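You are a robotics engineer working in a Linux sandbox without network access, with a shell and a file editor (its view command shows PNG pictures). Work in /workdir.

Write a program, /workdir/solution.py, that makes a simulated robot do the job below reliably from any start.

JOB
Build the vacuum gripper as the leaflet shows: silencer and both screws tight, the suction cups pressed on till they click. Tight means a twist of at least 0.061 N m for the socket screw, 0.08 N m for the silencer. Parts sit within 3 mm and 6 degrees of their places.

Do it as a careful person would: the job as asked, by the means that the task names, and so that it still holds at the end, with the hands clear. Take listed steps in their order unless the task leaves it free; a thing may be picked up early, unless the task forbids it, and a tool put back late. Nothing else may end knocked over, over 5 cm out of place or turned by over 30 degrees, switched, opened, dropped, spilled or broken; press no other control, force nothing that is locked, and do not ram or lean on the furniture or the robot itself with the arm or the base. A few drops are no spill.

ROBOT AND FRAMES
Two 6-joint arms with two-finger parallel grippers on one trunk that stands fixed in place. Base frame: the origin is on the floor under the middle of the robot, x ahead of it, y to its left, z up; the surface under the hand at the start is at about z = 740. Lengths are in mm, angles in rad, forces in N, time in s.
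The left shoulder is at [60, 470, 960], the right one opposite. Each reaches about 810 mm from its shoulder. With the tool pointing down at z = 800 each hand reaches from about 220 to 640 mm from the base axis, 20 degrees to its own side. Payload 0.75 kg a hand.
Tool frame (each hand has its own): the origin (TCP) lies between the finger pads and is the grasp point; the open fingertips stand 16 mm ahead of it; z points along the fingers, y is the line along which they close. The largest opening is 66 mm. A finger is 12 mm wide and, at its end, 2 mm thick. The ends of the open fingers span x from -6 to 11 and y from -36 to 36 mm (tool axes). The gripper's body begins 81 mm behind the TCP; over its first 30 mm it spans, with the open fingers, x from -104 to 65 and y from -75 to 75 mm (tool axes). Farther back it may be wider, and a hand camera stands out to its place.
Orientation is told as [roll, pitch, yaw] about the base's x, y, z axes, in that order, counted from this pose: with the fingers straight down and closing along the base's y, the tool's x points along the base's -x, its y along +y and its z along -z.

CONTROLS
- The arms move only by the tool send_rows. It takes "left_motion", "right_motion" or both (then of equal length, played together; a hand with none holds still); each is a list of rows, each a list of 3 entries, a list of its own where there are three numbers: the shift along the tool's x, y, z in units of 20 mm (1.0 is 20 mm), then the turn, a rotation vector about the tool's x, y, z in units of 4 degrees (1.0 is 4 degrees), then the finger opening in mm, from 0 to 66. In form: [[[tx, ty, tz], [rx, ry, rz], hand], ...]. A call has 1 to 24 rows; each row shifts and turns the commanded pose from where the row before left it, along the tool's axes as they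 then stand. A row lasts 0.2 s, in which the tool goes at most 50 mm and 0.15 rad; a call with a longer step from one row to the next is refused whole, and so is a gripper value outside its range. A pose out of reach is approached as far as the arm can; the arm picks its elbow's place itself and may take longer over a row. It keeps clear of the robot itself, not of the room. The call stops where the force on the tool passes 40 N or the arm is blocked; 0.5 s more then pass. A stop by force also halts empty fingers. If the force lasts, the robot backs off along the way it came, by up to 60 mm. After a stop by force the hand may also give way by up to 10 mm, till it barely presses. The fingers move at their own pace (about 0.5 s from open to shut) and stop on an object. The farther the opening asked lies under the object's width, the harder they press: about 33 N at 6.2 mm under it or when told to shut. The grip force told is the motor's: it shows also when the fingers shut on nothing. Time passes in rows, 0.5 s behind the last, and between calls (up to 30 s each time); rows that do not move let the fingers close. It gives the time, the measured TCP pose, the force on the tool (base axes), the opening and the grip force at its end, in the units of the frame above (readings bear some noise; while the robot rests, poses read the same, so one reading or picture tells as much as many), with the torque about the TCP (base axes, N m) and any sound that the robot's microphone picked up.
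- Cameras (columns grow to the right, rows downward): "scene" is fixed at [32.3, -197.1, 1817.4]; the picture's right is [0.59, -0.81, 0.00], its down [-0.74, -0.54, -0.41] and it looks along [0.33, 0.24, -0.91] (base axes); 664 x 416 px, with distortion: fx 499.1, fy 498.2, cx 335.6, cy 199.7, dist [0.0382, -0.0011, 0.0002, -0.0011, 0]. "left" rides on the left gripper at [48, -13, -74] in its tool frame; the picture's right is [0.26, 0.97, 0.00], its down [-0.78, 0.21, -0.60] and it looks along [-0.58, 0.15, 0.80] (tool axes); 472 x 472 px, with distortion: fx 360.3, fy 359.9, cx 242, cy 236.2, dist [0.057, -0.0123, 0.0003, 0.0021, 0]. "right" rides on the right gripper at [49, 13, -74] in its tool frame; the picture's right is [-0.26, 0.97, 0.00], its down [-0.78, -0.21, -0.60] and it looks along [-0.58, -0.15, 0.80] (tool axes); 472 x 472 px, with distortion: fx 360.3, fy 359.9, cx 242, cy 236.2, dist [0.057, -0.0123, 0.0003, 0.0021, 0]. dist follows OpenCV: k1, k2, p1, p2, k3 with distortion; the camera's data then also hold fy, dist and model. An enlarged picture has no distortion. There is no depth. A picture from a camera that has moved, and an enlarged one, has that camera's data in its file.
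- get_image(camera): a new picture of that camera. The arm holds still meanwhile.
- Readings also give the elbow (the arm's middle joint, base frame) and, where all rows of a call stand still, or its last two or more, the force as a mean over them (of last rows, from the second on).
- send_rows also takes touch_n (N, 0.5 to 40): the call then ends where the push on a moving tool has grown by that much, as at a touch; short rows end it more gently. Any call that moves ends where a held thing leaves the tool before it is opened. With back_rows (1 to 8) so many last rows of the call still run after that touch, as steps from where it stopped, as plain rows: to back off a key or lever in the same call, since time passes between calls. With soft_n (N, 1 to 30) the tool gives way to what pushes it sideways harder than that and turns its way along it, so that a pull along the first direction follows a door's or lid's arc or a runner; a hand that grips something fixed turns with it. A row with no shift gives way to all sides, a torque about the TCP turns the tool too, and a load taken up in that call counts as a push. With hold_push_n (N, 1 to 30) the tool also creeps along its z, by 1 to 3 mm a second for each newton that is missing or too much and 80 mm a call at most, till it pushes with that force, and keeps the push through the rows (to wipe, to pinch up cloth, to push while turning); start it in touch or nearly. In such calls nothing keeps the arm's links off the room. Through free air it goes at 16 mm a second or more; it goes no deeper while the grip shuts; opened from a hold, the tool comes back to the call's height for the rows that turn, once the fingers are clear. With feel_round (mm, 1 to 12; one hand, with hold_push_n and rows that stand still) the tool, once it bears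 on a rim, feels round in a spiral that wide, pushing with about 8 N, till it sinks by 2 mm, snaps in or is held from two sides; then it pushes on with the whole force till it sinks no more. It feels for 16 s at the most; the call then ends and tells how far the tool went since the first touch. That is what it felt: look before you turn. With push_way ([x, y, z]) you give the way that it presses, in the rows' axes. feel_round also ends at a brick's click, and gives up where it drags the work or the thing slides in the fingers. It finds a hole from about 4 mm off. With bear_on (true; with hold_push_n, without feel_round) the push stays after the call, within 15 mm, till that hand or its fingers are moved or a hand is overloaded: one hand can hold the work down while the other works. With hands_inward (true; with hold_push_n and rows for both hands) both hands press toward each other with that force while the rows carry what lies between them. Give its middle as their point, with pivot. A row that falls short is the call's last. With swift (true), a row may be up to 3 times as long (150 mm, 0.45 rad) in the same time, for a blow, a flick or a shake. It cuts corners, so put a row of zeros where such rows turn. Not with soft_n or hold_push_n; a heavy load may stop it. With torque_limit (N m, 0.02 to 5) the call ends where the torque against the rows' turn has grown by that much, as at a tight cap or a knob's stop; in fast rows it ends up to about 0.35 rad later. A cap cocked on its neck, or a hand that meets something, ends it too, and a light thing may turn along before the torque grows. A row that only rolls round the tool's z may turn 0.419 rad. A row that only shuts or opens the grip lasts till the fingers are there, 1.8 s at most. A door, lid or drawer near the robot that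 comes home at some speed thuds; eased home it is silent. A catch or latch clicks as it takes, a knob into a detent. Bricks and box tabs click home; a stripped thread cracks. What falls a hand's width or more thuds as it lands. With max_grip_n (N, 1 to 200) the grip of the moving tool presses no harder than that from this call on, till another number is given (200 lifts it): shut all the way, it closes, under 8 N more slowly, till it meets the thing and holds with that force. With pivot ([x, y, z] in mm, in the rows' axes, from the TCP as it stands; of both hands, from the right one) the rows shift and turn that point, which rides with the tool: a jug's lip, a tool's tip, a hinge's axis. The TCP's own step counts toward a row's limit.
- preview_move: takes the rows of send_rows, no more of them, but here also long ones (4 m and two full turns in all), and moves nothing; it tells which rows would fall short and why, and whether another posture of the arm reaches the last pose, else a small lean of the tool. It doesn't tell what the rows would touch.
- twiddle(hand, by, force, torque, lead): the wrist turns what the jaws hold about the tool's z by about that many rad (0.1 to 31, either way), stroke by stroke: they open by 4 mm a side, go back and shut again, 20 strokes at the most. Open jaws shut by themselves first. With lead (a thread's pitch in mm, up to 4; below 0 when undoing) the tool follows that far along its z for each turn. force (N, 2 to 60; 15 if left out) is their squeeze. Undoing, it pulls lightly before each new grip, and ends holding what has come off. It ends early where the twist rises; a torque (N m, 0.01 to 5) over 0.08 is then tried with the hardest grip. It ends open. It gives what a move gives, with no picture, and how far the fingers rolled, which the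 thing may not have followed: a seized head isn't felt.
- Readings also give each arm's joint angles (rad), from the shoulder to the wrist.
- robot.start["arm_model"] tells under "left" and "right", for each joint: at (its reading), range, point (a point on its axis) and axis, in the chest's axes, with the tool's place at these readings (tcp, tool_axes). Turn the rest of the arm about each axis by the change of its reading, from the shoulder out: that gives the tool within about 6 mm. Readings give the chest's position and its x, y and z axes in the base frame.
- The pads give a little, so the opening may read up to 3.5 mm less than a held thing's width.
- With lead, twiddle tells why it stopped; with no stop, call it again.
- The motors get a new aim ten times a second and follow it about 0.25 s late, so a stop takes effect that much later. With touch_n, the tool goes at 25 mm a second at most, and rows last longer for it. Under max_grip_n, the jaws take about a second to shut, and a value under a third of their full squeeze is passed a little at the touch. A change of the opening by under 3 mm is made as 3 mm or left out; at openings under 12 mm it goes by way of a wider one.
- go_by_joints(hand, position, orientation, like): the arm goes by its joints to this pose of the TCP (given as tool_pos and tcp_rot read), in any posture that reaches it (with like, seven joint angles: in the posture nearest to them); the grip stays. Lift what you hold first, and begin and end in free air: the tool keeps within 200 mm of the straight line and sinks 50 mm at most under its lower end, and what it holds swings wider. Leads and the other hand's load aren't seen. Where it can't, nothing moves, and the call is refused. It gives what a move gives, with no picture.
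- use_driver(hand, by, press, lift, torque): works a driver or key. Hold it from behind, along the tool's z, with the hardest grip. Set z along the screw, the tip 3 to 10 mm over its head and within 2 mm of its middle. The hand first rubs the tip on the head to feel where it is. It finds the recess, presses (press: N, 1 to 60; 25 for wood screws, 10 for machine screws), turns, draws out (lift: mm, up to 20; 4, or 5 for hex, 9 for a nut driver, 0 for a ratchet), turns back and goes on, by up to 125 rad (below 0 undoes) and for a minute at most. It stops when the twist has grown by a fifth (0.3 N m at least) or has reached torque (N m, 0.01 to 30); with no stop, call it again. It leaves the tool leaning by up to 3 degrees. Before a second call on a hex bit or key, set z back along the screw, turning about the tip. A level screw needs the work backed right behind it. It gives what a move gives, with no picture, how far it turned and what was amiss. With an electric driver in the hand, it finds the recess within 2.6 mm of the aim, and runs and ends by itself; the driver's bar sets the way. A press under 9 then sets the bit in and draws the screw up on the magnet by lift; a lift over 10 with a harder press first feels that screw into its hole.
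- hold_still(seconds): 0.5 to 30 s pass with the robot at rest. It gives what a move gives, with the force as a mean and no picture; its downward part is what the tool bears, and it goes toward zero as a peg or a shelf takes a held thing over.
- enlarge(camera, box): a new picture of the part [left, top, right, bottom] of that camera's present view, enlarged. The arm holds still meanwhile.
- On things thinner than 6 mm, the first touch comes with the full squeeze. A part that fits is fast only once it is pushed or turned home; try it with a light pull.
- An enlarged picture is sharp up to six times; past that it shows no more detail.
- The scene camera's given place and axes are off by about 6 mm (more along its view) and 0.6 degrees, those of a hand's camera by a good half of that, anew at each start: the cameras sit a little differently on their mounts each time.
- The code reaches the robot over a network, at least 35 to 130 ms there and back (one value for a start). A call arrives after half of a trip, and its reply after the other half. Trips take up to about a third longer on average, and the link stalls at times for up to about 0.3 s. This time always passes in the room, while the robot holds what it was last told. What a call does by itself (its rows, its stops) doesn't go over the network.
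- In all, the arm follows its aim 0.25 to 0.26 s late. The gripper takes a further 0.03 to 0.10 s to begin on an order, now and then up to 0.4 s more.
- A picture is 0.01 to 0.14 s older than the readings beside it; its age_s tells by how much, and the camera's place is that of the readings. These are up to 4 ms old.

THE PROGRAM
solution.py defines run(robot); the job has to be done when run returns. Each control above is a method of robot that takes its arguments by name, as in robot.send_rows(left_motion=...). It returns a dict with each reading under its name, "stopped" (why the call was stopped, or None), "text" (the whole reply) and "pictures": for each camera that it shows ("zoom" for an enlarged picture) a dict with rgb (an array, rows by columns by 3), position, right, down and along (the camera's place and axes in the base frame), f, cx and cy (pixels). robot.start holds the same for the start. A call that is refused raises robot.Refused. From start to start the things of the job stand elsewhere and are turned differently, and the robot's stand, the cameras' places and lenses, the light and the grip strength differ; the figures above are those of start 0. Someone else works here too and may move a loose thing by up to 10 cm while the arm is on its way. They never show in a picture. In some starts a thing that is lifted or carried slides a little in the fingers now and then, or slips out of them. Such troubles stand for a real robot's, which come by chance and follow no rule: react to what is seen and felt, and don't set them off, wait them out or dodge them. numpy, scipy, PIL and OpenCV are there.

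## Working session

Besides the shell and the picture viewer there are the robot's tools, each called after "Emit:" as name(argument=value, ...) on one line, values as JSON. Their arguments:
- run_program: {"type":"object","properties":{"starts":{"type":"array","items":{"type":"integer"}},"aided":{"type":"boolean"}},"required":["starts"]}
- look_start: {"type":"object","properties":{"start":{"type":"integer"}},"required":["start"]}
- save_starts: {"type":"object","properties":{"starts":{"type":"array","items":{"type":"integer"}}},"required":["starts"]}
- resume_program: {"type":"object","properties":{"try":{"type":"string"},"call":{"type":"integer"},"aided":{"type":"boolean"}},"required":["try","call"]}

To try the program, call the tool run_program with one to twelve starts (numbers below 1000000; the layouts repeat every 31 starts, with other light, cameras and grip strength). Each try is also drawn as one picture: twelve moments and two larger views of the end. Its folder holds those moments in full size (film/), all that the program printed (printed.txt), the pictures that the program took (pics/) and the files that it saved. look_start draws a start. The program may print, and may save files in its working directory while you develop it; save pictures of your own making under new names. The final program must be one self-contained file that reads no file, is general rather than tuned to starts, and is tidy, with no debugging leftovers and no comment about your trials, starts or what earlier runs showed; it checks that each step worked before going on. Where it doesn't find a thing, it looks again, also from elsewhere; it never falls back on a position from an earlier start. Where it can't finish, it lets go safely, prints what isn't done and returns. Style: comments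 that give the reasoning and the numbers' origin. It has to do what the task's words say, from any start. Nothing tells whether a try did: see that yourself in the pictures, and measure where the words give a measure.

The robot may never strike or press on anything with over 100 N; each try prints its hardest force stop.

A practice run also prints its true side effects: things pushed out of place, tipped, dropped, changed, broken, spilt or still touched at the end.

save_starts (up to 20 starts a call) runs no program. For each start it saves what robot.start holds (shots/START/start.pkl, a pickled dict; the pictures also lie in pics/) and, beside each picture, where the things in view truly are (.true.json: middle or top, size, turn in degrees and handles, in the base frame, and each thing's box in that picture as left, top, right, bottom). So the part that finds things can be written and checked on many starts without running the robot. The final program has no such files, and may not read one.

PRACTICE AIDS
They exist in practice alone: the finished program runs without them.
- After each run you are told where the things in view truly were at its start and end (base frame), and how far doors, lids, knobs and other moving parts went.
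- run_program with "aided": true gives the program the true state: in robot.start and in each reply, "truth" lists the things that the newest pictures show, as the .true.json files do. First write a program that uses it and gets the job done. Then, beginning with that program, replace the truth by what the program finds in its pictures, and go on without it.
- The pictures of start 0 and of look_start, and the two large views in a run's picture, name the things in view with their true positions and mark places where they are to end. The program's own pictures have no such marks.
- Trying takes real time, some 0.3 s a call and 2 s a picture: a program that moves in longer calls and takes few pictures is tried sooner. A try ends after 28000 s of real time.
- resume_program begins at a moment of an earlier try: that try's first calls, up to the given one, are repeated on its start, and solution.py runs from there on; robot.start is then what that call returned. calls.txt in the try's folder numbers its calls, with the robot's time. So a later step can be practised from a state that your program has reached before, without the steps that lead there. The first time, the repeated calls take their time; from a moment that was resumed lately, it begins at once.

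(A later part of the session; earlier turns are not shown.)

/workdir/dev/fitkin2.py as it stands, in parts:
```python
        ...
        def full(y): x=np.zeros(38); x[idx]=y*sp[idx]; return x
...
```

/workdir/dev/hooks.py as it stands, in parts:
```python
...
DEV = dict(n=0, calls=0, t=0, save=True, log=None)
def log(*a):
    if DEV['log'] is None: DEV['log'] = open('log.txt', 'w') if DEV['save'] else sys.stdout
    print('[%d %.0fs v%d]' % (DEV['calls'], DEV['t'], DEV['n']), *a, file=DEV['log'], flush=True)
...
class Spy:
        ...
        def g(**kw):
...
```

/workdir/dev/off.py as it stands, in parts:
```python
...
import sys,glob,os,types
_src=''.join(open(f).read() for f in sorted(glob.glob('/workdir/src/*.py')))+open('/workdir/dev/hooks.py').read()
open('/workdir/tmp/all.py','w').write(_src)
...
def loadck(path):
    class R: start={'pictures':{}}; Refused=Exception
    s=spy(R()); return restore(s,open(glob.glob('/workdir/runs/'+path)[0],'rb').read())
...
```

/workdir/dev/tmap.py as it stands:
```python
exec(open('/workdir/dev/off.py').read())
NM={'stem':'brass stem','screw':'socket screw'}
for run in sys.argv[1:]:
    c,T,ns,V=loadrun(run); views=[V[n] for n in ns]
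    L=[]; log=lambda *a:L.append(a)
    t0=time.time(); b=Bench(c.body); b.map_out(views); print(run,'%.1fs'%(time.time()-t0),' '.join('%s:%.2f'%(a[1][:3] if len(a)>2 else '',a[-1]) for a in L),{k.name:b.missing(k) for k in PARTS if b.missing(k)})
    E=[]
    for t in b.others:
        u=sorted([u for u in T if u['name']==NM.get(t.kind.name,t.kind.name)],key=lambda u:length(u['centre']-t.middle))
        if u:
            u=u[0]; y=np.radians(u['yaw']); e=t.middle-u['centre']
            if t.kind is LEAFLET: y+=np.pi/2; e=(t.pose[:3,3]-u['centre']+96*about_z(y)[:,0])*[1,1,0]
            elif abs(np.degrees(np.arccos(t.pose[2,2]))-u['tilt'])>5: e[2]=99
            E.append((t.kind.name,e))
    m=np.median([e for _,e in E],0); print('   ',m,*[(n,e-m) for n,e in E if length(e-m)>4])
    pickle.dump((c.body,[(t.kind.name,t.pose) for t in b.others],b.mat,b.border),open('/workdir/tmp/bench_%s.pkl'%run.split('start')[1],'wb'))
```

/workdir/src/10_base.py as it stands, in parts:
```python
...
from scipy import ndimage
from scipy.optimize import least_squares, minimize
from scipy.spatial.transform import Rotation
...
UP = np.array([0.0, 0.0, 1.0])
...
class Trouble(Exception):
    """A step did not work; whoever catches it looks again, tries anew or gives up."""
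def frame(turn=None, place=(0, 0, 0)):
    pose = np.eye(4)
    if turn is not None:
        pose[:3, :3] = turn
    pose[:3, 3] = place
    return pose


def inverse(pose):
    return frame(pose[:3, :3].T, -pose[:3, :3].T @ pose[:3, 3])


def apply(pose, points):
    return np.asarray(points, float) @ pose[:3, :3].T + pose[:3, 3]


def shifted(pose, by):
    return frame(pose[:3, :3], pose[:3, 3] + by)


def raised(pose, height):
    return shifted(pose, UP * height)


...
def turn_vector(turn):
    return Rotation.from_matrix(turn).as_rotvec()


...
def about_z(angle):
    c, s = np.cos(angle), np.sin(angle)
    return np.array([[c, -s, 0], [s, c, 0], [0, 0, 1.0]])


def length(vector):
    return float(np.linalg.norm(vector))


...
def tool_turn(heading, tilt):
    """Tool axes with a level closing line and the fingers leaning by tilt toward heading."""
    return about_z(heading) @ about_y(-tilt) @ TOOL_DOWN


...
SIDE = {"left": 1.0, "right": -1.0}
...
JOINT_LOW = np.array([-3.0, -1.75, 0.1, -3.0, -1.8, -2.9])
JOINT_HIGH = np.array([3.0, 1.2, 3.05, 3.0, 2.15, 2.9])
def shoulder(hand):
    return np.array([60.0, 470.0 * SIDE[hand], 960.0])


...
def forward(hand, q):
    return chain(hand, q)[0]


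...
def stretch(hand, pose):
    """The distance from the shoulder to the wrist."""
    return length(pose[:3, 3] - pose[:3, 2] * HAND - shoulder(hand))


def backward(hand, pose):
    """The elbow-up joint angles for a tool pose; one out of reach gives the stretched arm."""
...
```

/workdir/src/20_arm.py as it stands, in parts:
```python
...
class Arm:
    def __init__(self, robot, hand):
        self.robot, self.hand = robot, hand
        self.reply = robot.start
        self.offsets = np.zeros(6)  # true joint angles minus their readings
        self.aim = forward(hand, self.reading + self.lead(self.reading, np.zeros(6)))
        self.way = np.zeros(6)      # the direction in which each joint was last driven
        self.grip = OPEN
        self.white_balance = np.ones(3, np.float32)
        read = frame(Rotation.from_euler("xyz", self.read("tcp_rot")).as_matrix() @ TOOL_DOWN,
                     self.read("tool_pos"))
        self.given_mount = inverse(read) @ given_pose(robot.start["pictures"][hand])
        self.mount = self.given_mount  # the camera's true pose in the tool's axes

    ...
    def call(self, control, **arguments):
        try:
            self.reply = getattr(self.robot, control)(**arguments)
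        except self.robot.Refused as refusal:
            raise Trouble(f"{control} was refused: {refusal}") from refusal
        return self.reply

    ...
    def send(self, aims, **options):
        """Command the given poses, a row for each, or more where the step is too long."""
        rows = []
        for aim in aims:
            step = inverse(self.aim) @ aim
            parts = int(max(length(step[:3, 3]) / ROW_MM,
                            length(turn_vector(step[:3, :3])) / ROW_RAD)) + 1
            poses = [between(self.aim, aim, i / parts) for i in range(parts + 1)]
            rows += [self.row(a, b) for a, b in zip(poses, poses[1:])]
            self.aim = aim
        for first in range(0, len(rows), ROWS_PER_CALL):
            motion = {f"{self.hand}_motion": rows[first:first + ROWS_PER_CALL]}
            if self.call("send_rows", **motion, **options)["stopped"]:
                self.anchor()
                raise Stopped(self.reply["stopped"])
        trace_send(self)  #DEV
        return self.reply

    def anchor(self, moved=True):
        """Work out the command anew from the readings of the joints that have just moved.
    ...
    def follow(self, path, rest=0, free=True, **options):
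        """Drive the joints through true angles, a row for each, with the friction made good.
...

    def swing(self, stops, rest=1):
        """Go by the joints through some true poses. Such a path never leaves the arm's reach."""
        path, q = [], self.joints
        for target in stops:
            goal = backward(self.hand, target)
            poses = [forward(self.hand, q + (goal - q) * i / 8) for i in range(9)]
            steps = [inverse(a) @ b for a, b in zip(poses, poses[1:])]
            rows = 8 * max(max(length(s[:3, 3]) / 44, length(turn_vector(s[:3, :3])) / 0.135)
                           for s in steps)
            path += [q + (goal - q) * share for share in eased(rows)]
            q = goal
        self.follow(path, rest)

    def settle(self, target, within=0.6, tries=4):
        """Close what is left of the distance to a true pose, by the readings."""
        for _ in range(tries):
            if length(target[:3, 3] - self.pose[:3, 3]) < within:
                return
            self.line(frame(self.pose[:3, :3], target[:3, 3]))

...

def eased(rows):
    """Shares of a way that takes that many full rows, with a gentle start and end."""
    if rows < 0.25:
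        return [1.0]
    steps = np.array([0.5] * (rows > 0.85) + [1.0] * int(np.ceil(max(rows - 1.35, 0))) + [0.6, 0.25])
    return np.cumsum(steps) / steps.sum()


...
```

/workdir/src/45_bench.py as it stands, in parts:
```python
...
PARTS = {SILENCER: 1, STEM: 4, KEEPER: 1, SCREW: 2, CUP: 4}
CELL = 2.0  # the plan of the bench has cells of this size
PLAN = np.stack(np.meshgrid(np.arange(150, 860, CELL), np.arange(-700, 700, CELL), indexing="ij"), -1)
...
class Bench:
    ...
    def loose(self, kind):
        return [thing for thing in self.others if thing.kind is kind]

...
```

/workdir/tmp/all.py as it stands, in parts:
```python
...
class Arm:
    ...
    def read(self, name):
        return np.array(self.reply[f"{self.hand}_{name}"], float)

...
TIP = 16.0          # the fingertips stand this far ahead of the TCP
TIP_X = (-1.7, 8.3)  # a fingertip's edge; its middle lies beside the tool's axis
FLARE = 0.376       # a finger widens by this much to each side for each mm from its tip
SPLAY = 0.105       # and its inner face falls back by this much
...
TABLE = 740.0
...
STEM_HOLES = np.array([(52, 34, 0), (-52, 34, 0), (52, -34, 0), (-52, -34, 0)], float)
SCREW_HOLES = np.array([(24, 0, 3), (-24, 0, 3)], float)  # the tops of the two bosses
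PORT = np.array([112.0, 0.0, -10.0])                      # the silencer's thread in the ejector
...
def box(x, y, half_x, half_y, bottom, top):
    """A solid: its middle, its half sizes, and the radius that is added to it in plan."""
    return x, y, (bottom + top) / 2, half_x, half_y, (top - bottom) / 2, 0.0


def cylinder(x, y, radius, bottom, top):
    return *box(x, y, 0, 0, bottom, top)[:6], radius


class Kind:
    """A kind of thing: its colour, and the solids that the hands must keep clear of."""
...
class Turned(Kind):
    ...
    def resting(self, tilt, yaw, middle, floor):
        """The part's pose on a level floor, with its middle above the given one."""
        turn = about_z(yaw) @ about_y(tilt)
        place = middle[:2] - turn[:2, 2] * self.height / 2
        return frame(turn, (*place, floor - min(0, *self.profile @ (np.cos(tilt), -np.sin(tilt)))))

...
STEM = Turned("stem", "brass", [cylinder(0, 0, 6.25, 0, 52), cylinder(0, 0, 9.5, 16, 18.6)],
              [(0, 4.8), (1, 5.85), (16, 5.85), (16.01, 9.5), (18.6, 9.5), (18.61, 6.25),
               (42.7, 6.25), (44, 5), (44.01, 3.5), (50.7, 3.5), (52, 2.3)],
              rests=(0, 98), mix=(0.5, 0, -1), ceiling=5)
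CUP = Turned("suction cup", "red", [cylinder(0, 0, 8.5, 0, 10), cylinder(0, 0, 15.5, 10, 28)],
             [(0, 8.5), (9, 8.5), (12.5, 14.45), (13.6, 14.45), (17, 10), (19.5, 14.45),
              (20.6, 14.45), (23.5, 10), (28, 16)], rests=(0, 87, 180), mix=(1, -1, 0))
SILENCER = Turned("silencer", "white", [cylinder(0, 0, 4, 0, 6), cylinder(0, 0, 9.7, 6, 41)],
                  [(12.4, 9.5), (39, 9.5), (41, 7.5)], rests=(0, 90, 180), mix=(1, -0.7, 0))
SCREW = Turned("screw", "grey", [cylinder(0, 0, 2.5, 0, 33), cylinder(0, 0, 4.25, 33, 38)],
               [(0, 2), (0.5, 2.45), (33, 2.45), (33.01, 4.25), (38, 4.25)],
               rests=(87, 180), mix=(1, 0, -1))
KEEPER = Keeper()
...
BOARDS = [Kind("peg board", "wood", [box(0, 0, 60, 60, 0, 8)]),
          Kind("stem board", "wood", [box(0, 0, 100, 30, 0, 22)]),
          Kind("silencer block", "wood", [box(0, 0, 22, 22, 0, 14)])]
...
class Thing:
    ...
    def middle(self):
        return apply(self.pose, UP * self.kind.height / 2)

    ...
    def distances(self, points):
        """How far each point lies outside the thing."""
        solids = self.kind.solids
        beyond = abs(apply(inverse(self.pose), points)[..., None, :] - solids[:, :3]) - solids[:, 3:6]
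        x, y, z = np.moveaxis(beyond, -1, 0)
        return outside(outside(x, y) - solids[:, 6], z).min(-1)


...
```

```bash
cd /workdir
cat > src/60_plan.py <<'E'
# ---------------------------------------------------------------------------------------------
# Choosing an arm and a grasp. The body stands at the edge of both arms' reach, so the hand often
# has to lean; some parts must be set down on the way and taken up anew.
# ---------------------------------------------------------------------------------------------

PAD_X = sum(TIP_X) / 2  # the middle of the fingers
STAND_OFF = 45.0        # how far the hand stands back from a part, and how far it lifts one
FULL_STRETCH = 586.0    # beyond this the elbow is too straight for fine moves
RELAY_COST = 4.0
# The robot's platform and shoulders, with the margin that the robot itself keeps from them.
TRUNK = Kind("trunk", None, [box(0, 0, 186, 700, 0, 833)]
             + [cylinder(*shoulder(hand)[:2], radius, 0, top) for hand in SIDE
                for radius, top in ((108, 900), (90, 1000))])


def lattice(xs, ys, zs, spacing=18):
    axes = [np.linspace(low, high, int((high - low) / spacing) + 2) for low, high in (xs, ys, zs)]
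    return list(itertools.product(*axes))


@functools.lru_cache(None)
def hand_points(opening):
    """Points all over the hand, in the tool's axes: fingers, rail, both cameras, wrist."""
    points = (lattice((-30, 18), (-75, 75), (-95, -78)) + lattice((47, 64), (-21, 21), (-91, -75))
              + lattice((-105, -55), (-24, 24), (-140, -98), 30)
              + lattice((-25, 25), (-25, 25), (-225, -115), 30))
    for up in (0, 4, 9, 15, 22, 30, 39, 48, 58, 69, 85):
        d = min(up, 69)
        for flare, y in ((FLARE, SPLAY * d), (0.21, 0.9 + 0.3 * d)):
            xs = np.linspace(TIP_X[0] - flare * d, TIP_X[1] + flare * d, int(flare * d / 5) + 2)
            points += [(x, side * (opening / 2 + y), TIP - up) for x in xs for side in (1, -1)]
    return np.array(points)


def backed(tool, by=STAND_OFF):
    return shifted(tool, -by * tool[:3, 2])


class Grasp:
    """A way to hold a part: a spot of it lies between the fingers, depth behind their tips."""

    def __init__(self, spot, depth, heading, tilt, width, cost=0.0):
        turn = tool_turn(heading, tilt)
        self.tool = frame(turn, spot - turn @ (PAD_X, 0, TIP - depth))  # in the part's axes
        self.width, self.opening = width, width + 16
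        self.cost = cost + 1.5 * tilt**2


def keeper_grasps():
    """By the spine, or less firmly by a crossbar; the fingertips stay above its underside."""
    grasps = []
    for tilt in TILTS:
        z = 1.5 + 5 * abs(np.sin(tilt))
        grasps += [Grasp((12 * np.sin(tilt), 0, z), 0, 0, tilt, 30)]
        grasps += [Grasp((x, -24 * np.sign(tilt + 0.01), z), 0, np.pi / 2, tilt, 26, cost=2.0)
                   for x in (52, -52)]
    return [grasp for grasp in grasps if Thing(KEEPER, inverse(grasp.tool)).distances(
        hand_points(grasp.opening)).min() > 2]


TILTS = np.radians(np.arange(-48, 73, 8))
GRASPS = {
    SILENCER: [Grasp(UP * 28, depth, 0, tilt, 19, cost) for tilt in TILTS
               for depth, cost in ((8, 0), (4, 2))],
    STEM: [Grasp(UP * 31, depth, 0, tilt, 12.5, cost) for tilt in TILTS
           for depth, cost in ((8, 0), (3.5, 2))],
    SCREW: [Grasp(UP * 35.5, depth, 0, tilt, 8.5, cost) for tilt in TILTS
            for depth, cost in ((4.5, 0), (0, 6))],
    CUP: [Grasp(UP * 17, 9, 0, tilt, 30) for tilt in TILTS],
    KEEPER: keeper_grasps(),
}


def posture_cost(hand, tool, limit=FULL_STRETCH):
    """Grows as the arm nears its full stretch or its wrist gets straight; endless out of reach."""
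    reach = stretch(hand, tool)
    if not 170 < reach < limit:
        return np.inf
    q = backward(hand, tool)
    if q[4] < 0.35 or (q < JOINT_LOW + 0.1).any() or (q > JOINT_HIGH - 0.1).any():
        return np.inf
    return (max(reach - 545, 0) / 35) ** 2 + (max(0.65 - q[4], 0) / 0.25) ** 2 + 0.2 * q[3]**2 + 0.04 * q[5]**2


def gaps(arm, tool, points, things):
    """The least distance of some points, in the tool's axes, from the table and from each thing."""
    # Far from the fingertips the hand's place is less sure.
    doubt = 0.03 * np.maximum(np.linalg.norm(points, axis=1) - 30, 0)
    points = apply(tool, points)
    # The robot keeps clear of itself by its readings, which are off.
    as_read = tool @ inverse(forward(arm.hand, backward(arm.hand, tool) - arm.offsets))
    things = things + [Thing(TRUNK, as_read), Thing(TRUNK, frame(place=(-15, 0, -15)))]
    near = [thing for thing in things if thing.distances(points[::17]).min() < 70]
    return np.array([(points[:, 2] - TABLE - doubt).min()]
                    + [(thing.distances(points) - doubt).min() for thing in near])


def best_reach(arm, grasp, part, things):
    """The cost and tool pose of the best turn of a grasp about the part's axis."""
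    spins = np.arange(0, 2 * np.pi, np.pi if part.kind is KEEPER else np.pi / 16)
    tools = [part.pose @ frame(about_z(spin)) @ grasp.tool for spin in spins]
    best = np.inf, None
    for cost, tool in sorted(((posture_cost(arm.hand, tool), tool) for tool in tools
                              if abs(tool[2, 1]) < 0.15 and tool[2, 2] < 0), key=lambda way: way[0]):
        if cost >= best[0]:
            break
        if any(np.isinf(posture_cost(arm.hand, pose, FULL_STRETCH + 8))
               for pose in (backed(tool), raised(tool, STAND_OFF))):
            continue
        # The hand comes and goes along its fingers, and lifts and lowers the part straight up.
        points = hand_points(grasp.opening)
        swept = np.concatenate([points + way for way in
                                (0, -20 * UP, -STAND_OFF * UP, 20 * tool[2, :3], STAND_OFF * tool[2, :3])])
        clear = gaps(arm, tool, swept, things)
        if clear.min() > 0.3:
            cost += (1.5 * np.maximum(1 - clear / 14, 0) ** 2 + np.maximum(1 - clear / 4, 0)).sum()
            best = min(best, (cost, tool), key=lambda way: way[0])
    return best


class Station:
    """A place that a part is taken from or brought to, with each arm's best use of each grasp."""

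    def __init__(self, arms, part, things):
        self.part = part
        self.holds = list(itertools.product(arms, GRASPS[part.kind]))
        things = [thing for thing in things if thing is not part]
        costs, self.tools = zip(*(best_reach(arm, grasp, part, things) for arm, grasp in self.holds))
        self.costs = np.array(costs) + [grasp.cost / 2 for _, grasp in self.holds]


class Move:
    """The cheapest way to carry a part between two stations in one grasp."""

    def __init__(self, source, goal):
        best = (source.costs + goal.costs).argmin()
        self.cost = source.costs[best] + goal.costs[best]
        self.arm, self.grasp = source.holds[best]
        self.part, self.pick = source.part, source.tools[best]
        self.goal, self.put = goal.part, goal.tools[best]


def free_places(bench, radius, count):
    """Places on the bare mat with room around them, the nearest to the body first."""
    room = CELL * ndimage.distance_transform_edt(np.pad(bench.mat > 0, 1))[1:-1:10, 1:-1:10]
    places = np.c_[PLAN[::10, ::10][room > radius], np.full((room > radius).sum(), TABLE + 4)]
    places = places[np.min([thing.distances(places) for thing in bench.things], 0) > radius + 12]
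    chosen = []
    for place in sorted(places, key=lambda place: length(place[:2] - bench.body.pose[:2, 3] * (0.8, 0.5))):
        if place[0] > 250 and len(chosen) < count and all(length(place - other) > 55 for other in chosen):
            chosen.append(place)
    return chosen


def resting_places(bench, part, count):
    """The part as it might be set down on the mat. An upside-down one is laid on its side first."""
    kind = part.kind
    if kind is KEEPER:
        poses = [frame(about_z(yaw), (*place[:2], TABLE)) for place in free_places(bench, 70, count)
                 for yaw in np.arange(0, np.pi, np.pi / 6)]
    elif part.pose[2, 2] < -0.7:
        poses = [kind.resting(kind.rests[-2], yaw, place, TABLE) for place in free_places(bench, 45, 3)
                 for yaw in np.arange(0, 2 * np.pi, np.pi / 4)]
    else:
        poses = [kind.resting(0, 0, place, TABLE) for place in free_places(bench, 30, count)]
    return [Thing(kind, pose) for pose in poses]


def next_move(arms, bench, seats):
    """The move that brings a loose part to one of these free seats, or on its way there."""
    sources = [Station(arms, part, bench.things) for part in bench.loose(seats[0].kind)]
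    goals = [Station(arms, seat, [thing for thing in bench.things if length(thing.middle - seat.middle) > 5])
             for seat in seats]
    direct = [[Move(source, goal) for goal in goals] for source in sources]
    pairs = zip(*linear_sum_assignment([[min(move.cost, 20) for move in row] for row in direct]))
    # The hardest seat comes first, while the fewest parts are in the way.
    for i, j in sorted(pairs, key=lambda pair: -goals[pair[1]].costs.min()):
        source, goal, move = sources[i], goals[j], direct[i][j]
        cost, least = move.cost, source.costs.min() + goal.costs.min() + RELAY_COST
        if cost > least + 3:
            # A screw cannot stand on the mat, but it can wait in the other screw's hole.
            stops = ([seat for seat in seats if seat is not goal.part] if goal.part.kind is SCREW
                     else resting_places(bench, source.part, 10))
            for stop in stops:
                relay = Station(arms, stop, [thing for thing in bench.things if thing is not source.part])
                first, second = Move(source, relay), Move(relay, goal)
                if first.cost + second.cost + RELAY_COST < cost:
                    cost, move = first.cost + second.cost + RELAY_COST, first
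                if cost < least + 3:
                    break
        if np.isfinite(cost):
            trace_move(move, cost, seats)  #DEV
            return move
    raise Trouble(f"there is no way to bring a {seats[0].kind.name} to its place")


E
sed -i 's/from scipy.optimize import least_squares, minimize/from scipy.optimize import least_squares, linear_sum_assignment/' src/10_base.py
cat >> dev/hooks.py <<'E'
def trace_move(m, cost, seats):
    h = m.arm.hand; tl = lambda T: '%.0f/%.0f' % (np.degrees(np.arccos(-T[2, 2])), stretch(h, T))
    log('MOVE', m.part.kind.name, h, m.part.middle.round(), '->', m.goal.middle.round(), '' if m.goal in seats else 'RELAY', 'w', m.grasp.width, 'cost %.1f' % cost, 'pick', tl(m.pick), backward(h, m.pick)[3:].round(1), 'put', tl(m.put), backward(h, m.put)[3:].round(1))
E
cat > dev/tplan.py <<'E'
exec(open('/workdir/dev/off.py').read())
K={k.name:k for k in list(globals().values())+BOARDS if isinstance(k,Kind)}
SEATS={SILENCER:[PORT-3.5*UP],STEM:STEM_HOLES-16*UP,KEEPER:[3*UP],SCREW:SCREW_HOLES-20*UP,CUP:STEM_HOLES+28*UP}
for s in sys.argv[1:]:
    body,oth,mat,border=pickle.load(open('/workdir/tmp/bench_%s.pkl'%s,'rb')); b=Bench(body); b.others=[Thing(K[n],p) for n,p in oth]; b.mat=mat
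    arms=loadck('*_start%s/ck_cal*'%s).arms if 0 else loadck('023_start%s/ck_cal*'%s).arms
    t0=time.time(); print('==',s)
    for k in PARTS:
        seats=[Thing(k,body@frame(None,p)) for p in SEATS[k]]
        for _ in range(9):
            if not seats: break
            DEV['t']=time.time()-t0
            try: m=next_move(arms,b,seats)
            except Trouble as e: print(e); break
            b.others.remove(m.part)
            if m.goal in seats: seats.remove(m.goal); b.fitted.append(m.goal)
            else: b.others.append(m.goal)
E
python3 dev/tplan.py 0 5 > tmp/p1.txt & python3 dev/tplan.py 15 30 > tmp/p2.txt; wait; cat tmp/p1.txt tmp/p2.txt | sed -E 's/ +/ /g; s/\. / /g; s/\[0 ([0-9]+s) v0\] MOVE/\1/'
```

```text
== 0
[67 0s v36] MOVE silencer right [245 47 760.] -> [ 395 -211 808.] w 19 cost 0.1 pick 0/553 [ 0 1.2 -0.1] put 0/432 [0 0.9 0.1]
[67 1s v36] MOVE stem left [224 186 766.] -> [429 -47 812.] w 12.5 cost 1.2 pick 24/345 [ 0.6 0.8 -2.3] put 24/556 [ 0 0.8 -0 ]
[67 6s v36] MOVE stem right [360 12 766.] -> [ 429 -151 812.] w 12.5 cost 0.6 pick 8/546 [ 0.1 1 -0.6] put 8/467 [ 0 0.9 -0.1]
[67 11s v36] MOVE stem left [553 286 766.] -> [361 -47 812.] w 12.5 cost 0.6 pick 16/473 [ 0 0.6 -0 ] put 16/547 [-0 0.9 0.1]
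[67 13s v36] MOVE stem left [336 331 766.] -> [ 361 -151 812.] w 12.5 cost 1.8 pick 40/446 [-0 1.4 -0 ] put 40/564 [-0.5 0.6 -2.4]
[67 15s v36] MOVE keeper left [440 98 756.] -> [395 -99 808.] w 26 cost 4.3 pick 24/420 [-0.6 0.6 1.4] put 24/566 [-0.4 1.1 1.3]
[67 15s v36] MOVE screw right [ 481 -341 763.] -> [395 -75 804.] w 8.5 cost 1.8 pick 0/444 [ 0 0.9 -0.5] put 0/526 [0 1.2 0.1]
[67 22s v36] MOVE screw right [ 480 -374 763.] -> [ 395 -123 804.] w 8.5 cost 2.4 pick 8/439 [-0.2 0.9 2 ] put 8/462 [-0 0.9 0 ]
[67 26s v36] MOVE suction cup right [ 307 -133 754.] -> [429 -47 844.] w 30 cost 0.5 pick 8/403 [-0.2 0.6 1.1] put 8/544 [-0 1.1 0.1]
[67 30s v36] MOVE suction cup right [ 329 -468 753.] -> [ 429 -151 844.] w 30 cost 0.4 pick 8/300 [0 0.6 0.1] put 8/528 [-0 1.4 -0.1]
[67 33s v36] MOVE suction cup right [299 23 754.] -> [361 -47 844.] w 30 cost 0.3 pick 0/551 [0 1.1 0 ] put 0/531 [ 0 1.2 -0 ]
[67 35s v36] MOVE suction cup right [ 232 -465 754.] -> [ 361 -151 844.] w 30 cost 0.5 pick 16/233 [0 0.6 0 ] put 16/506 [0 1.4 0 ]
== 5
[68 0s v37] MOVE silencer right [545 -89 760.] -> [442 35 808.] w 19 cost 0.5 pick 24/555 [ 0.4 0.9 -1 ] put 24/554 [ 0 0.8 -0.1]
[68 1s v37] MOVE stem left [635 433 766.] -> [476 95 812.] w 12.5 cost 0.5 pick 8/551 [ 0 1 -0.] put 8/538 [ 0 1.1 -0.1]
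[68 6s v37] MOVE stem left [328 160 766.] -> [408 199 812.] w 12.5 cost 0.4 pick 0/413 [-0 0.8 -0 ] put 0/449 [-0 1 0.1]
[68 10s v37] MOVE stem left [274 251 766.] -> [408 95 812.] w 12.5 cost 0.5 pick 0/310 [-0 0.6 0.1] put 0/519 [-0 1.1 0 ]
[68 13s v37] MOVE stem left [322 250 749.] -> [476 199 812.] w 12.5 cost 7.3 pick 26/411 [-0.3 1.1 -0.5] put 72/543 [ 1.1 1.7 -2.3]
[68 14s v37] MOVE keeper left [470 380 756.] -> [442 147 808.] w 30 cost 2.5 pick 0/421 [-0 0.8 -1.1] put 0/506 [-0 1.1 -0.9]
[68 14s v37] MOVE screw left [471 -85 763.] -> [442 171 804.] w 8.5 cost 4.9 pick 40/566 [-0.5 0.6 0.7] put 40/537 [-0.6 1.5 2.2]
[68 21s v37] MOVE screw right [ 470 -118 763.] -> [442 123 804.] w 8.5 cost 5.6 pick 40/551 [-0.7 1.3 -1.1] put 40/571 [-0.3 0.6 -2.7]
[68 24s v37] MOVE suction cup left [373 220 754.] -> [476 95 844.] w 30 cost 0.6 pick 8/376 [-0.1 0.5 0.3] put 8/542 [ 0 1.1 -0.1]
[68 27s v37] MOVE suction cup left [320 -16 754.] -> [408 199 844.] w 30 cost 0.4 pick 0/555 [-0 1.2 -0 ] put 0/454 [-0 1 0.1]
[68 30s v37] MOVE suction cup right [527 19 754.] -> [408 95 844.] w 30 cost 1.9 pick 40/566 [ 0.7 0.6 -1 ] put 40/545 [ 0.5 0.6 -0.8]
[68 31s v37] MOVE suction cup left [490 245 754.] -> [476 199 844.] w 30 cost 0.5 pick 8/481 [ 0.2 0.9 -1.5] put 8/480 [ 0 1 -0.]
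== 15
[67 0s v36] MOVE silencer left [427 182 760.] -> [551 -67 808.] w 19 cost 2.8 pick 48/507 [-0.8 1.4 -0.8] put 48/576 [-0.5 0.5 -2.5]
[67 0s v36] MOVE stem left [679 172 766.] -> [585 -7 812.] w 12.5 cost 2.8 pick 40/567 [-0.5 0.6 0.8] put 40/579 [ 0.1 0.6 -0.1]
[67 2s v36] MOVE stem left [369 315 766.] -> [585 97 812.] w 12.5 cost 1.3 pick 32/459 [0 1.4 0 ] put 32/544 [-0.4 0.7 -2.4]
[67 4s v36] MOVE stem left [453 93 766.] -> [517 -6 812.] w 12.5 cost 1.3 pick 32/475 [-0.8 0.7 1.5] put 32/554 [-0 0.7 0 ]
[67 6s v36] MOVE stem left [493 129 766.] -> [517 98 812.] w 12.5 cost 0.6 pick 16/500 [ 0.1 0.7 -0.4] put 16/539 [-0 0.9 0.1]
[67 7s v36] MOVE keeper left [584 282 756.] -> [551 45 808.] w 26 cost 3.7 pick 16/477 [ 0 0.6 -0.1] put 16/557 [-0.2 1.1 0.8]
[67 7s v36] MOVE screw right [ 578 -232 763.] -> [551 21 804.] w 8.5 cost 5.5 pick 40/487 [-1 0.7 1.7] put 40/565 [-0.3 0.6 0.4]
[67 10s v36] MOVE screw right [ 577 -199 763.] -> [551 69 804.] w 8.5 cost 6.2 pick 48/526 [-1 1 1.9] put 48/581 [-0.5 0.5 0.6]
[67 11s v36] MOVE suction cup right [ 397 -354 754.] -> [585 -7 844.] w 30 cost 2.0 pick 40/484 [0.2 1.5 0.2] put 40/572 [0.3 0.7 2.6]
[67 12s v36] MOVE suction cup right [ 481 -220 762.] -> [517 -6 844.] w 30 cost 1.1 pick 32/516 [-0.6 1.2 2.2] put 32/548 [-0 0.7 0 ]
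[67 13s v36] MOVE suction cup left [460 37 754.] -> [517 98 844.] w 30 cost 0.5 pick 16/540 [-0.2 0.8 0.5] put 16/543 [-0 1 0.1]
there is no way to bring a suction cup to its place
== 30
there is no way to bring a silencer to its place
[67 0s v36] MOVE stem left [519 232 766.] -> [583 98 812.] w 12.5 cost 3.0 pick 24/481 [ 0.5 0.8 -1.5] put 24/563 [-0 0.9 0 ]
[67 4s v36] MOVE stem left [624 535 765.] -> [515 98 812.] w 12.5 cost 0.6 pick 16/514 [ 0.1 0.8 -0.3] put 16/537 [ 0 0.9 -0.1]
[67 7s v36] MOVE stem left [480 106 766.] -> [583 202 812.] w 12.5 cost 1.2 pick 16/514 [-0.2 0.8 0.9] put 16/537 [-0 0.9 0.1]
[67 9s v36] MOVE stem left [601 488 766.] -> [515 202 812.] w 12.5 cost 0.4 pick 0/545 [-0 1.1 0.1] put 0/535 [-0 1.2 -0.1]
[67 10s v36] MOVE keeper left [596 370 756.] -> [549 150 808.] w 30 cost 2.9 pick 16/546 [0.3 1.2 1.4] put 16/557 [0.3 1.1 2 ]
there is no way to bring a screw to its place
[67 15s v36] MOVE suction cup right [ 430 -160 762.] -> [515 98 844.] w 30 cost 3.0 pick 48/547 [-0.7 1.5 -0.8] put 48/580 [0.5 0.6 2.5]
[67 17s v36] MOVE suction cup left [437 -36 754.] -> [583 202 844.] w 30 cost 0.7 pick 24/550 [ 0 0.7 -0.1] put 24/513 [-0.1 0.7 0.1]
[67 18s v36] MOVE suction cup left [424 247 754.] -> [515 202 844.] w 30 cost 0.3 pick 0/430 [-0 0.8 -0.1] put 0/540 [-0 1.3 -0.1]
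there is no way to bring a suction cup to its place
```

```bash
cd /workdir; cat > tmp/a.py <<'E'
import sys; sys.argv=['x']
exec(open('/workdir/dev/tplan.py').read())
for s,k in ((30,SILENCER),(30,SCREW),(15,CUP),(30,CUP)):
    body,oth,mat,border=pickle.load(open('/workdir/tmp/bench_%s.pkl'%s,'rb')); b=Bench(body); b.others=[Thing(K[n],p) for n,p in oth]; b.mat=mat
    arms=loadck('023_start%s/ck_cal*'%s).arms
    for part in [max(b.loose(k),key=lambda t:t.middle[0])]+[Thing(k,body@frame(None,p)) for p in SEATS[k] if k is not CUP]:
        st=Station(arms,part,b.things); print(s,k.name,part.middle,[(a.hand[0],round(np.degrees(np.arcsin(g.tool[0,2]))),round(float(c),1)) for (a,g),c in zip(st.holds,st.costs) if c<99][::2 if k is not CUP else 1])
    print(np.array(free_places(b,30,10))[:,:2].T)
E
python3 tmp/a.py
```

```text
30 silencer [616.32   6.72 760.29] []
30 silencer [549.23  37.8  808.5 ] [('l', -48, 0.8), ('l', -40, 0.6), ('l', -32, 0.5), ('l', -24, 1.0), ('l', 24, 0.8), ('l', 32, 0.2), ('l', 40, 0.5), ('l', 48, 0.8), ('l', 56, 1.1), ('l', 64, 1.5), ('l', 72, 1.9), ('r', -48, 1.3), ('r', -40, 1.3), ('r', 40, 1.2), ('r', 48, 1.2), ('r', 56, 1.6), ('r', 64, 1.7), ('r', 72, 2.3)]
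[[430. 490. 390. 450. 510. 490. 570. 390. 670. 670.]
 [120.  40. 160. 180. -20. 280. 260. 300. 120. 180.]]
30 screw [598.65 -97.08 763.  ] [('r', -48, 2.2), ('r', -40, 1.9), ('r', -32, 2.1), ('r', 32, 3.4), ('r', 40, 1.9), ('r', 48, 2.1), ('r', 56, 2.5), ('r', 64, 2.8), ('r', 72, 5.4)]
30 screw [549.05 125.8  803.5 ] [('l', -48, 0.8), ('l', -40, 0.6), ('l', -32, 0.5), ('l', -24, 0.3), ('l', -16, 0.3), ('l', -8, 0.9), ('l', 8, 0.8), ('l', 16, 0.1), ('l', 24, 0.2), ('l', 32, 0.4), ('l', 40, 0.6), ('l', 48, 0.9), ('l', 56, 1.2), ('l', 64, 1.5), ('l', 72, 2.0)]
30 screw [548.95 173.8  803.5 ] [('l', -48, 0.8), ('l', -40, 0.6), ('l', -32, 0.4), ('l', -24, 0.3), ('l', -16, 0.2), ('l', -8, 0.3), ('l', 0, 0.9), ('l', 8, 0.0), ('l', 16, 0.1), ('l', 24, 0.2), ('l', 32, 0.4), ('l', 40, 0.6), ('l', 48, 0.9), ('l', 56, 1.1), ('l', 64, 1.4), ('l', 72, 1.9)]
[[430. 490. 390. 450. 510. 490. 570. 390. 670. 670.]
 [120.  40. 160. 180. -20. 280. 260. 300. 120. 180.]]
15 suction cup [ 686.92 -153.25  753.93] []
[[ 390.  390.  490.  390.  530.  590.  390.  650.  630.  670.]
 [  20.   80.  -60.  140.  180.  160.  220.  100. -100.  -20.]]
30 suction cup [644.25  66.05 753.87] []
[[430. 490. 390. 450. 510. 490. 570. 390. 670. 670.]
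 [120.  40. 160. 180. -20. 280. 260. 300. 120. 180.]]
```

```bash
cd /workdir; python3 -c "
import pickle
print(pickle.load(open('/workdir/shots/0/start.pkl','rb'))['arm_model']['right']['range'])"; grep -n "JOINT_" src/*.py
```

```text
[[-3.05433, 3.05433], [-1.81514, 1.22173], [0.0, 0.0], [0.03491, 3.10669], [-3.05433, 3.05433], [-1.8326, 2.19911], [-3.05433, 3.05433]]
src/10_base.py:117:JOINT_LOW = np.array([-3.0, -1.75, 0.1, -3.0, -1.8, -2.9])
src/10_base.py:118:JOINT_HIGH = np.array([3.0, 1.2, 3.05, 3.0, 2.15, 2.9])
src/60_plan.py:80:    if q[4] < 0.35 or (q < JOINT_LOW + 0.1).any() or (q > JOINT_HIGH - 0.1).any():
```

```bash
cd /workdir; python3 - <<'E'
def sub(p,*pairs):
    p='/workdir/src/'+p; s=open(p).read()
    for a,b in pairs:
        assert a in s,(p,a); s=s.replace(a,b)
    open(p,'w').write(s)
open('/workdir/dev/sub.py','w').write('''def sub(p,*pairs):
    p=p if p.startswith('/') else '/workdir/src/'+p; s=open(p).read()
    for a,b in pairs:
        assert s.count(a)==1,(p,s.count(a),a); s=s.replace(a,b)
    open(p,'w').write(s)
def cut(p,a,b,new):
    p=p if p.startswith('/') else '/workdir/src/'+p; s=open(p).read(); i=s.index(a); j=s.index(b,i) if b else len(s)
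    open(p,'w').write(s[:i]+new+s[j:])
''')
exec(open('/workdir/dev/sub.py').read())
sub('10_base.py',('''JOINT_LOW = np.array([-3.0, -1.75, 0.1, -3.0, -1.8, -2.9])
JOINT_HIGH = np.array([3.0, 1.2, 3.05, 3.0, 2.15, 2.9])''','''# The ranges less a margin for the readings' errors. The wrist stays bent to one side, since its
# two roll joints would flip over on the way to the other.
JOINT_LOW = np.array([-2.9, -1.7, 0.15, -2.85, 0.25, -2.85])
JOINT_HIGH = np.array([2.9, 1.195, 3.0, 2.85, 2.05, 2.85])'''))
sub('60_plan.py',("q[4] < 0.35 or (q < JOINT_LOW + 0.1).any() or (q > JOINT_HIGH - 0.1).any()","(q < JOINT_LOW).any() or (q > JOINT_HIGH).any()"))
sub('20_arm.py',('''        self.reply = robot.start
''','''        self.reply = robot.start
        self.other = self           # the other arm, which shares each reply
        self.held = None            # the part in the fingers, with its pose in the tool's axes
'''),("self.reply = getattr(self.robot, control)","self.reply = self.other.reply = getattr(self.robot, control)"),
('''                self.anchor()
                raise Stopped''','''                self.aim, self.way = forward(self.hand, self.reading), np.zeros(6)
                raise Stopped'''))
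cut('20_arm.py','    def swing','    def settle','''    def swing(self, *legs, rest=1):
        """Go by the joints through lists of true poses, slowing down at the end of each list."""
        path = [self.joints]
        for leg in legs:
            angles = joint_path(self.hand, path[-1], leg)
            poses = [forward(self.hand, q) for q in angles]
            steps = [inverse(a) @ b for a, b in zip(poses[:1] + poses, poses)]
            rows = np.cumsum([max(length(step[:3, 3]) / 44, length(turn_vector(step[:3, :3])) / 0.135)
                              for step in steps])
            path += [[np.interp(share * rows[-1], rows, joint) for joint in angles.T]
                     for share in eased(rows[-1])]
        self.follow(path[1:], rest)

''')
sub('20_arm.py',('def eased(rows):','''def joint_path(hand, start, poses):
    """Joint angles that go evenly from pose to pose. Such a path never leaves the arm's reach."""
    stops = [start] + [backward(hand, pose) for pose in poses]
    return np.concatenate([np.linspace(a, b, 9) for a, b in zip(stops, stops[1:])])


def eased(rows):'''))
E
python3 tmp/a.py | grep -v "^ *\[" | cut -c1-200; grep -n "Tz" runs/021_start0/log.txt | head -40 | cut -c1-200
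```

```text
30 silencer [616.32   6.72 760.29] [('r', -48, 2.9), ('r', 48, 3.8)]
30 silencer [549.23  37.8  808.5 ] [('l', -48, 0.8), ('l', -40, 0.6), ('l', -32, 0.5), ('l', -24, 1.0), ('l', 24, 0.8), ('l', 32, 0.2), ('l', 40, 0.5), ('l', 48, 0.8), ('l', 56, 1.1), ('l', 64, 1.5), 
30 screw [598.65 -97.08 763.  ] [('r', -48, 2.2), ('r', -40, 1.9), ('r', -32, 2.1), ('r', 32, 3.4), ('r', 40, 1.9), ('r', 48, 2.1), ('r', 56, 2.5), ('r', 64, 2.8), ('r', 72, 5.4)]
30 screw [549.05 125.8  803.5 ] [('l', -48, 0.8), ('l', -40, 0.6), ('l', -32, 0.5), ('l', -24, 0.3), ('l', -16, 0.3), ('l', -8, 0.9), ('l', 8, 0.8), ('l', 16, 0.1), ('l', 24, 0.2), ('l', 32, 0.4), ('l
30 screw [548.95 173.8  803.5 ] [('l', -48, 0.8), ('l', -40, 0.6), ('l', -32, 0.4), ('l', -24, 0.3), ('l', -16, 0.2), ('l', -8, 0.3), ('l', 0, 0.9), ('l', 8, 0.0), ('l', 16, 0.1), ('l', 24, 0.2), ('l'
15 suction cup [ 686.92 -153.25  753.93] [('r', -40, 3.0), ('r', 40, 2.2), ('r', 56, 3.3)]
30 suction cup [644.25  66.05 753.87] []
```

```bash
cd /workdir; head -30 runs/021_start0/log.txt | cut -c1-170; tail -28 runs/021_start0/solution.py; grep -h "Tz" runs/020_start0/log.txt | tail -12 | cut -c1-200
```

```text
[423 697s v65] [-0.14  0.18  0.97]
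[433 704s v66] [0.19 0.33 0.97] [0.49 0.35 1.35] ([395.0, -124.0, 799.0], 0, -157.0, [780.0, 818.0])
[442 711s v67] [0.49 0.23 2.15] [0.44 0.47 2.24] ([395.0, -124.0, 799.0], 0, -159.0, [780.0, 818.0])
[451 717s v68] [-0.06  0.09  2.37] [0.13 0.3  2.36] ([395.0, -124.0, 799.0], 0, -160.0, [780.0, 818.0])
[451 717s v68] 0 1 0 [0.16 0.15 0.08 0.12 0.08 0.2  0.11 0.11 0.12 0.12 0.14 0.13 0.11 0.06 0.03] mean 0.102 [0.13 0.3  2.36]
[475 736s v68] 0 1 16 [ 0.07  0.03 -0.01  0.01  0.04  0.06  0.04  0.04  0.05  0.02  0.04  0.05  0.03  0.05 -0.01] mean 0.028 [ 1.66 -0.49  3.47]
[483 745s v68] [3.77 0.01 0.72]
[493 753s v69] [3.61 0.31 1.01] [4.17 0.35 1.59] ([395.0, -124.0, 799.0], 0, -165.0, [780.0, 818.0])
[502 759s v70] [3.96 0.28 1.42] [4.67 0.61 1.66] ([395.0, -124.0, 799.0], 0, -166.0, [780.0, 818.0])
[511 766s v71] [4.72 0.32 1.4 ] [5.39 0.58 1.42] ([395.0, -124.0, 799.0], 0, -168.0, [780.0, 818.0])
[511 766s v71] 3.3 1 0 [0.17 0.16 0.17 0.15 0.15 0.12 0.19 0.18 0.15 0.14 0.1  0.19 0.19 0.19 0.17] mean 0.169 [5.39 0.58 1.42]
[535 784s v71] 3.3 1 16 [ 0.03  0.05 -0.01  0.04  0.03  0.01  0.05  0.02  0.06  0.01  0.01  0.04  0.01  0.02  0.02] mean 0.028 [ 3.78 -1.23  1.32]
[543 794s v71] [2.83 0.2  2.31]
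[553 801s v72] [3.54 0.17 2.4 ] [3.27 0.43 2.16] ([395.0, -124.0, 799.0], 0, -169.0, [780.0, 818.0])
[562 808s v73] [2.51 0.34 2.6 ] [2.97 0.55 2.76] ([395.0, -124.0, 799.0], 0, -169.0, [780.0, 818.0])
[571 814s v74] [2.62 0.12 2.91] [3.12 0.6  2.85] ([395.0, -124.0, 799.0], 0, -169.0, [780.0, 818.0])
[571 814s v74] 3.3 2.5 0 [ 0.03  0.15  0.13  0.13  0.09  0.    0.06  0.14  0.09  0.09 -0.02  0.06  0.09  0.08  0.06] mean 0.098 [3.12 0.6  2.85]
[595 832s v74] 3.3 2.5 16 [-0.02  0.    0.02  0.    0.   -0.02  0.01  0.02  0.01 -0.02  0.02  0.02  0.    0.02  0.01] mean 0.007 [ 2.66 -1.17  3.61]
[596 835s v74] checkpoint sc4
    robot.verbose=False
    xinhand(a,SCREW,held); log(tr(robot,'socket screw',mouth))
def xtwiddle(robot,a,name,mouth,held,n=3,**kw):
    for i in range(n):
        r=a.call('twiddle',hand=a.hand,by=31,**kw); log('foot',apply(a.pose,held[:3,3])-mouth,'q',a.reading)
        a.look(mouth,30); log(tr(robot,name,mouth))
        if r['stopped']: break
    a.way*=0; a.anchor(); a.grip=a.opening
def roll(a,by,step=.4,rest=0,**kw):
    n=int(np.ceil(abs(by)/step))
    return a.call('send_rows',**{a.hand+'_motion':[[[0,0,0],[0,0,np.degrees(by/n)/4],a.grip]]*n+[[[0,0,0],[0,0,0],a.grip]]*rest},**kw)
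def run(robot):
    robot=spy(robot); c,held=restore(robot); L,R=c.arms; a=R; a.reply=robot.robot.start; DEV['calls']=420; a.way*=0; a.aim=forward('right',a.reading)
    mouth=apply(c.body,(24,0,11))
    tip=lambda: apply(inverse(a.pose),mouth)-(0,0,TIP)
    a.set_grip(16)
    for x,z in ((0,1),(3.3,1),(3.3,2.5)):
        T=frame(tool_turn(.8,0)); T[:3,3]=mouth-T[:3,:3]@(x,0,TIP+z); a.line(raised(T,10)); a.line(T); a.settle(T,.4,6); log(tip()); a.press(a.pose,0,1,0)
        for grip in (0,16):
            Z=[]
            for k in range(3):
                a.set_grip(grip); t0=tip()
                for j in range(5):
                    roll(a,.08); Z.append(a.read('ft_torque')[2])
                t1=tip(); a.set_grip(16); roll(a,-.4)
                if not grip: a.look(mouth+UP*5,12); log(t0,t1,tr(robot,'socket screw',mouth))
            log(x,z,grip,np.array(Z),'mean %.3f'%np.mean(np.reshape(Z,(3,5))[:,1:]),t1)
    a.line(raised(a.pose,100)); checkpoint(c,'sc4')
```

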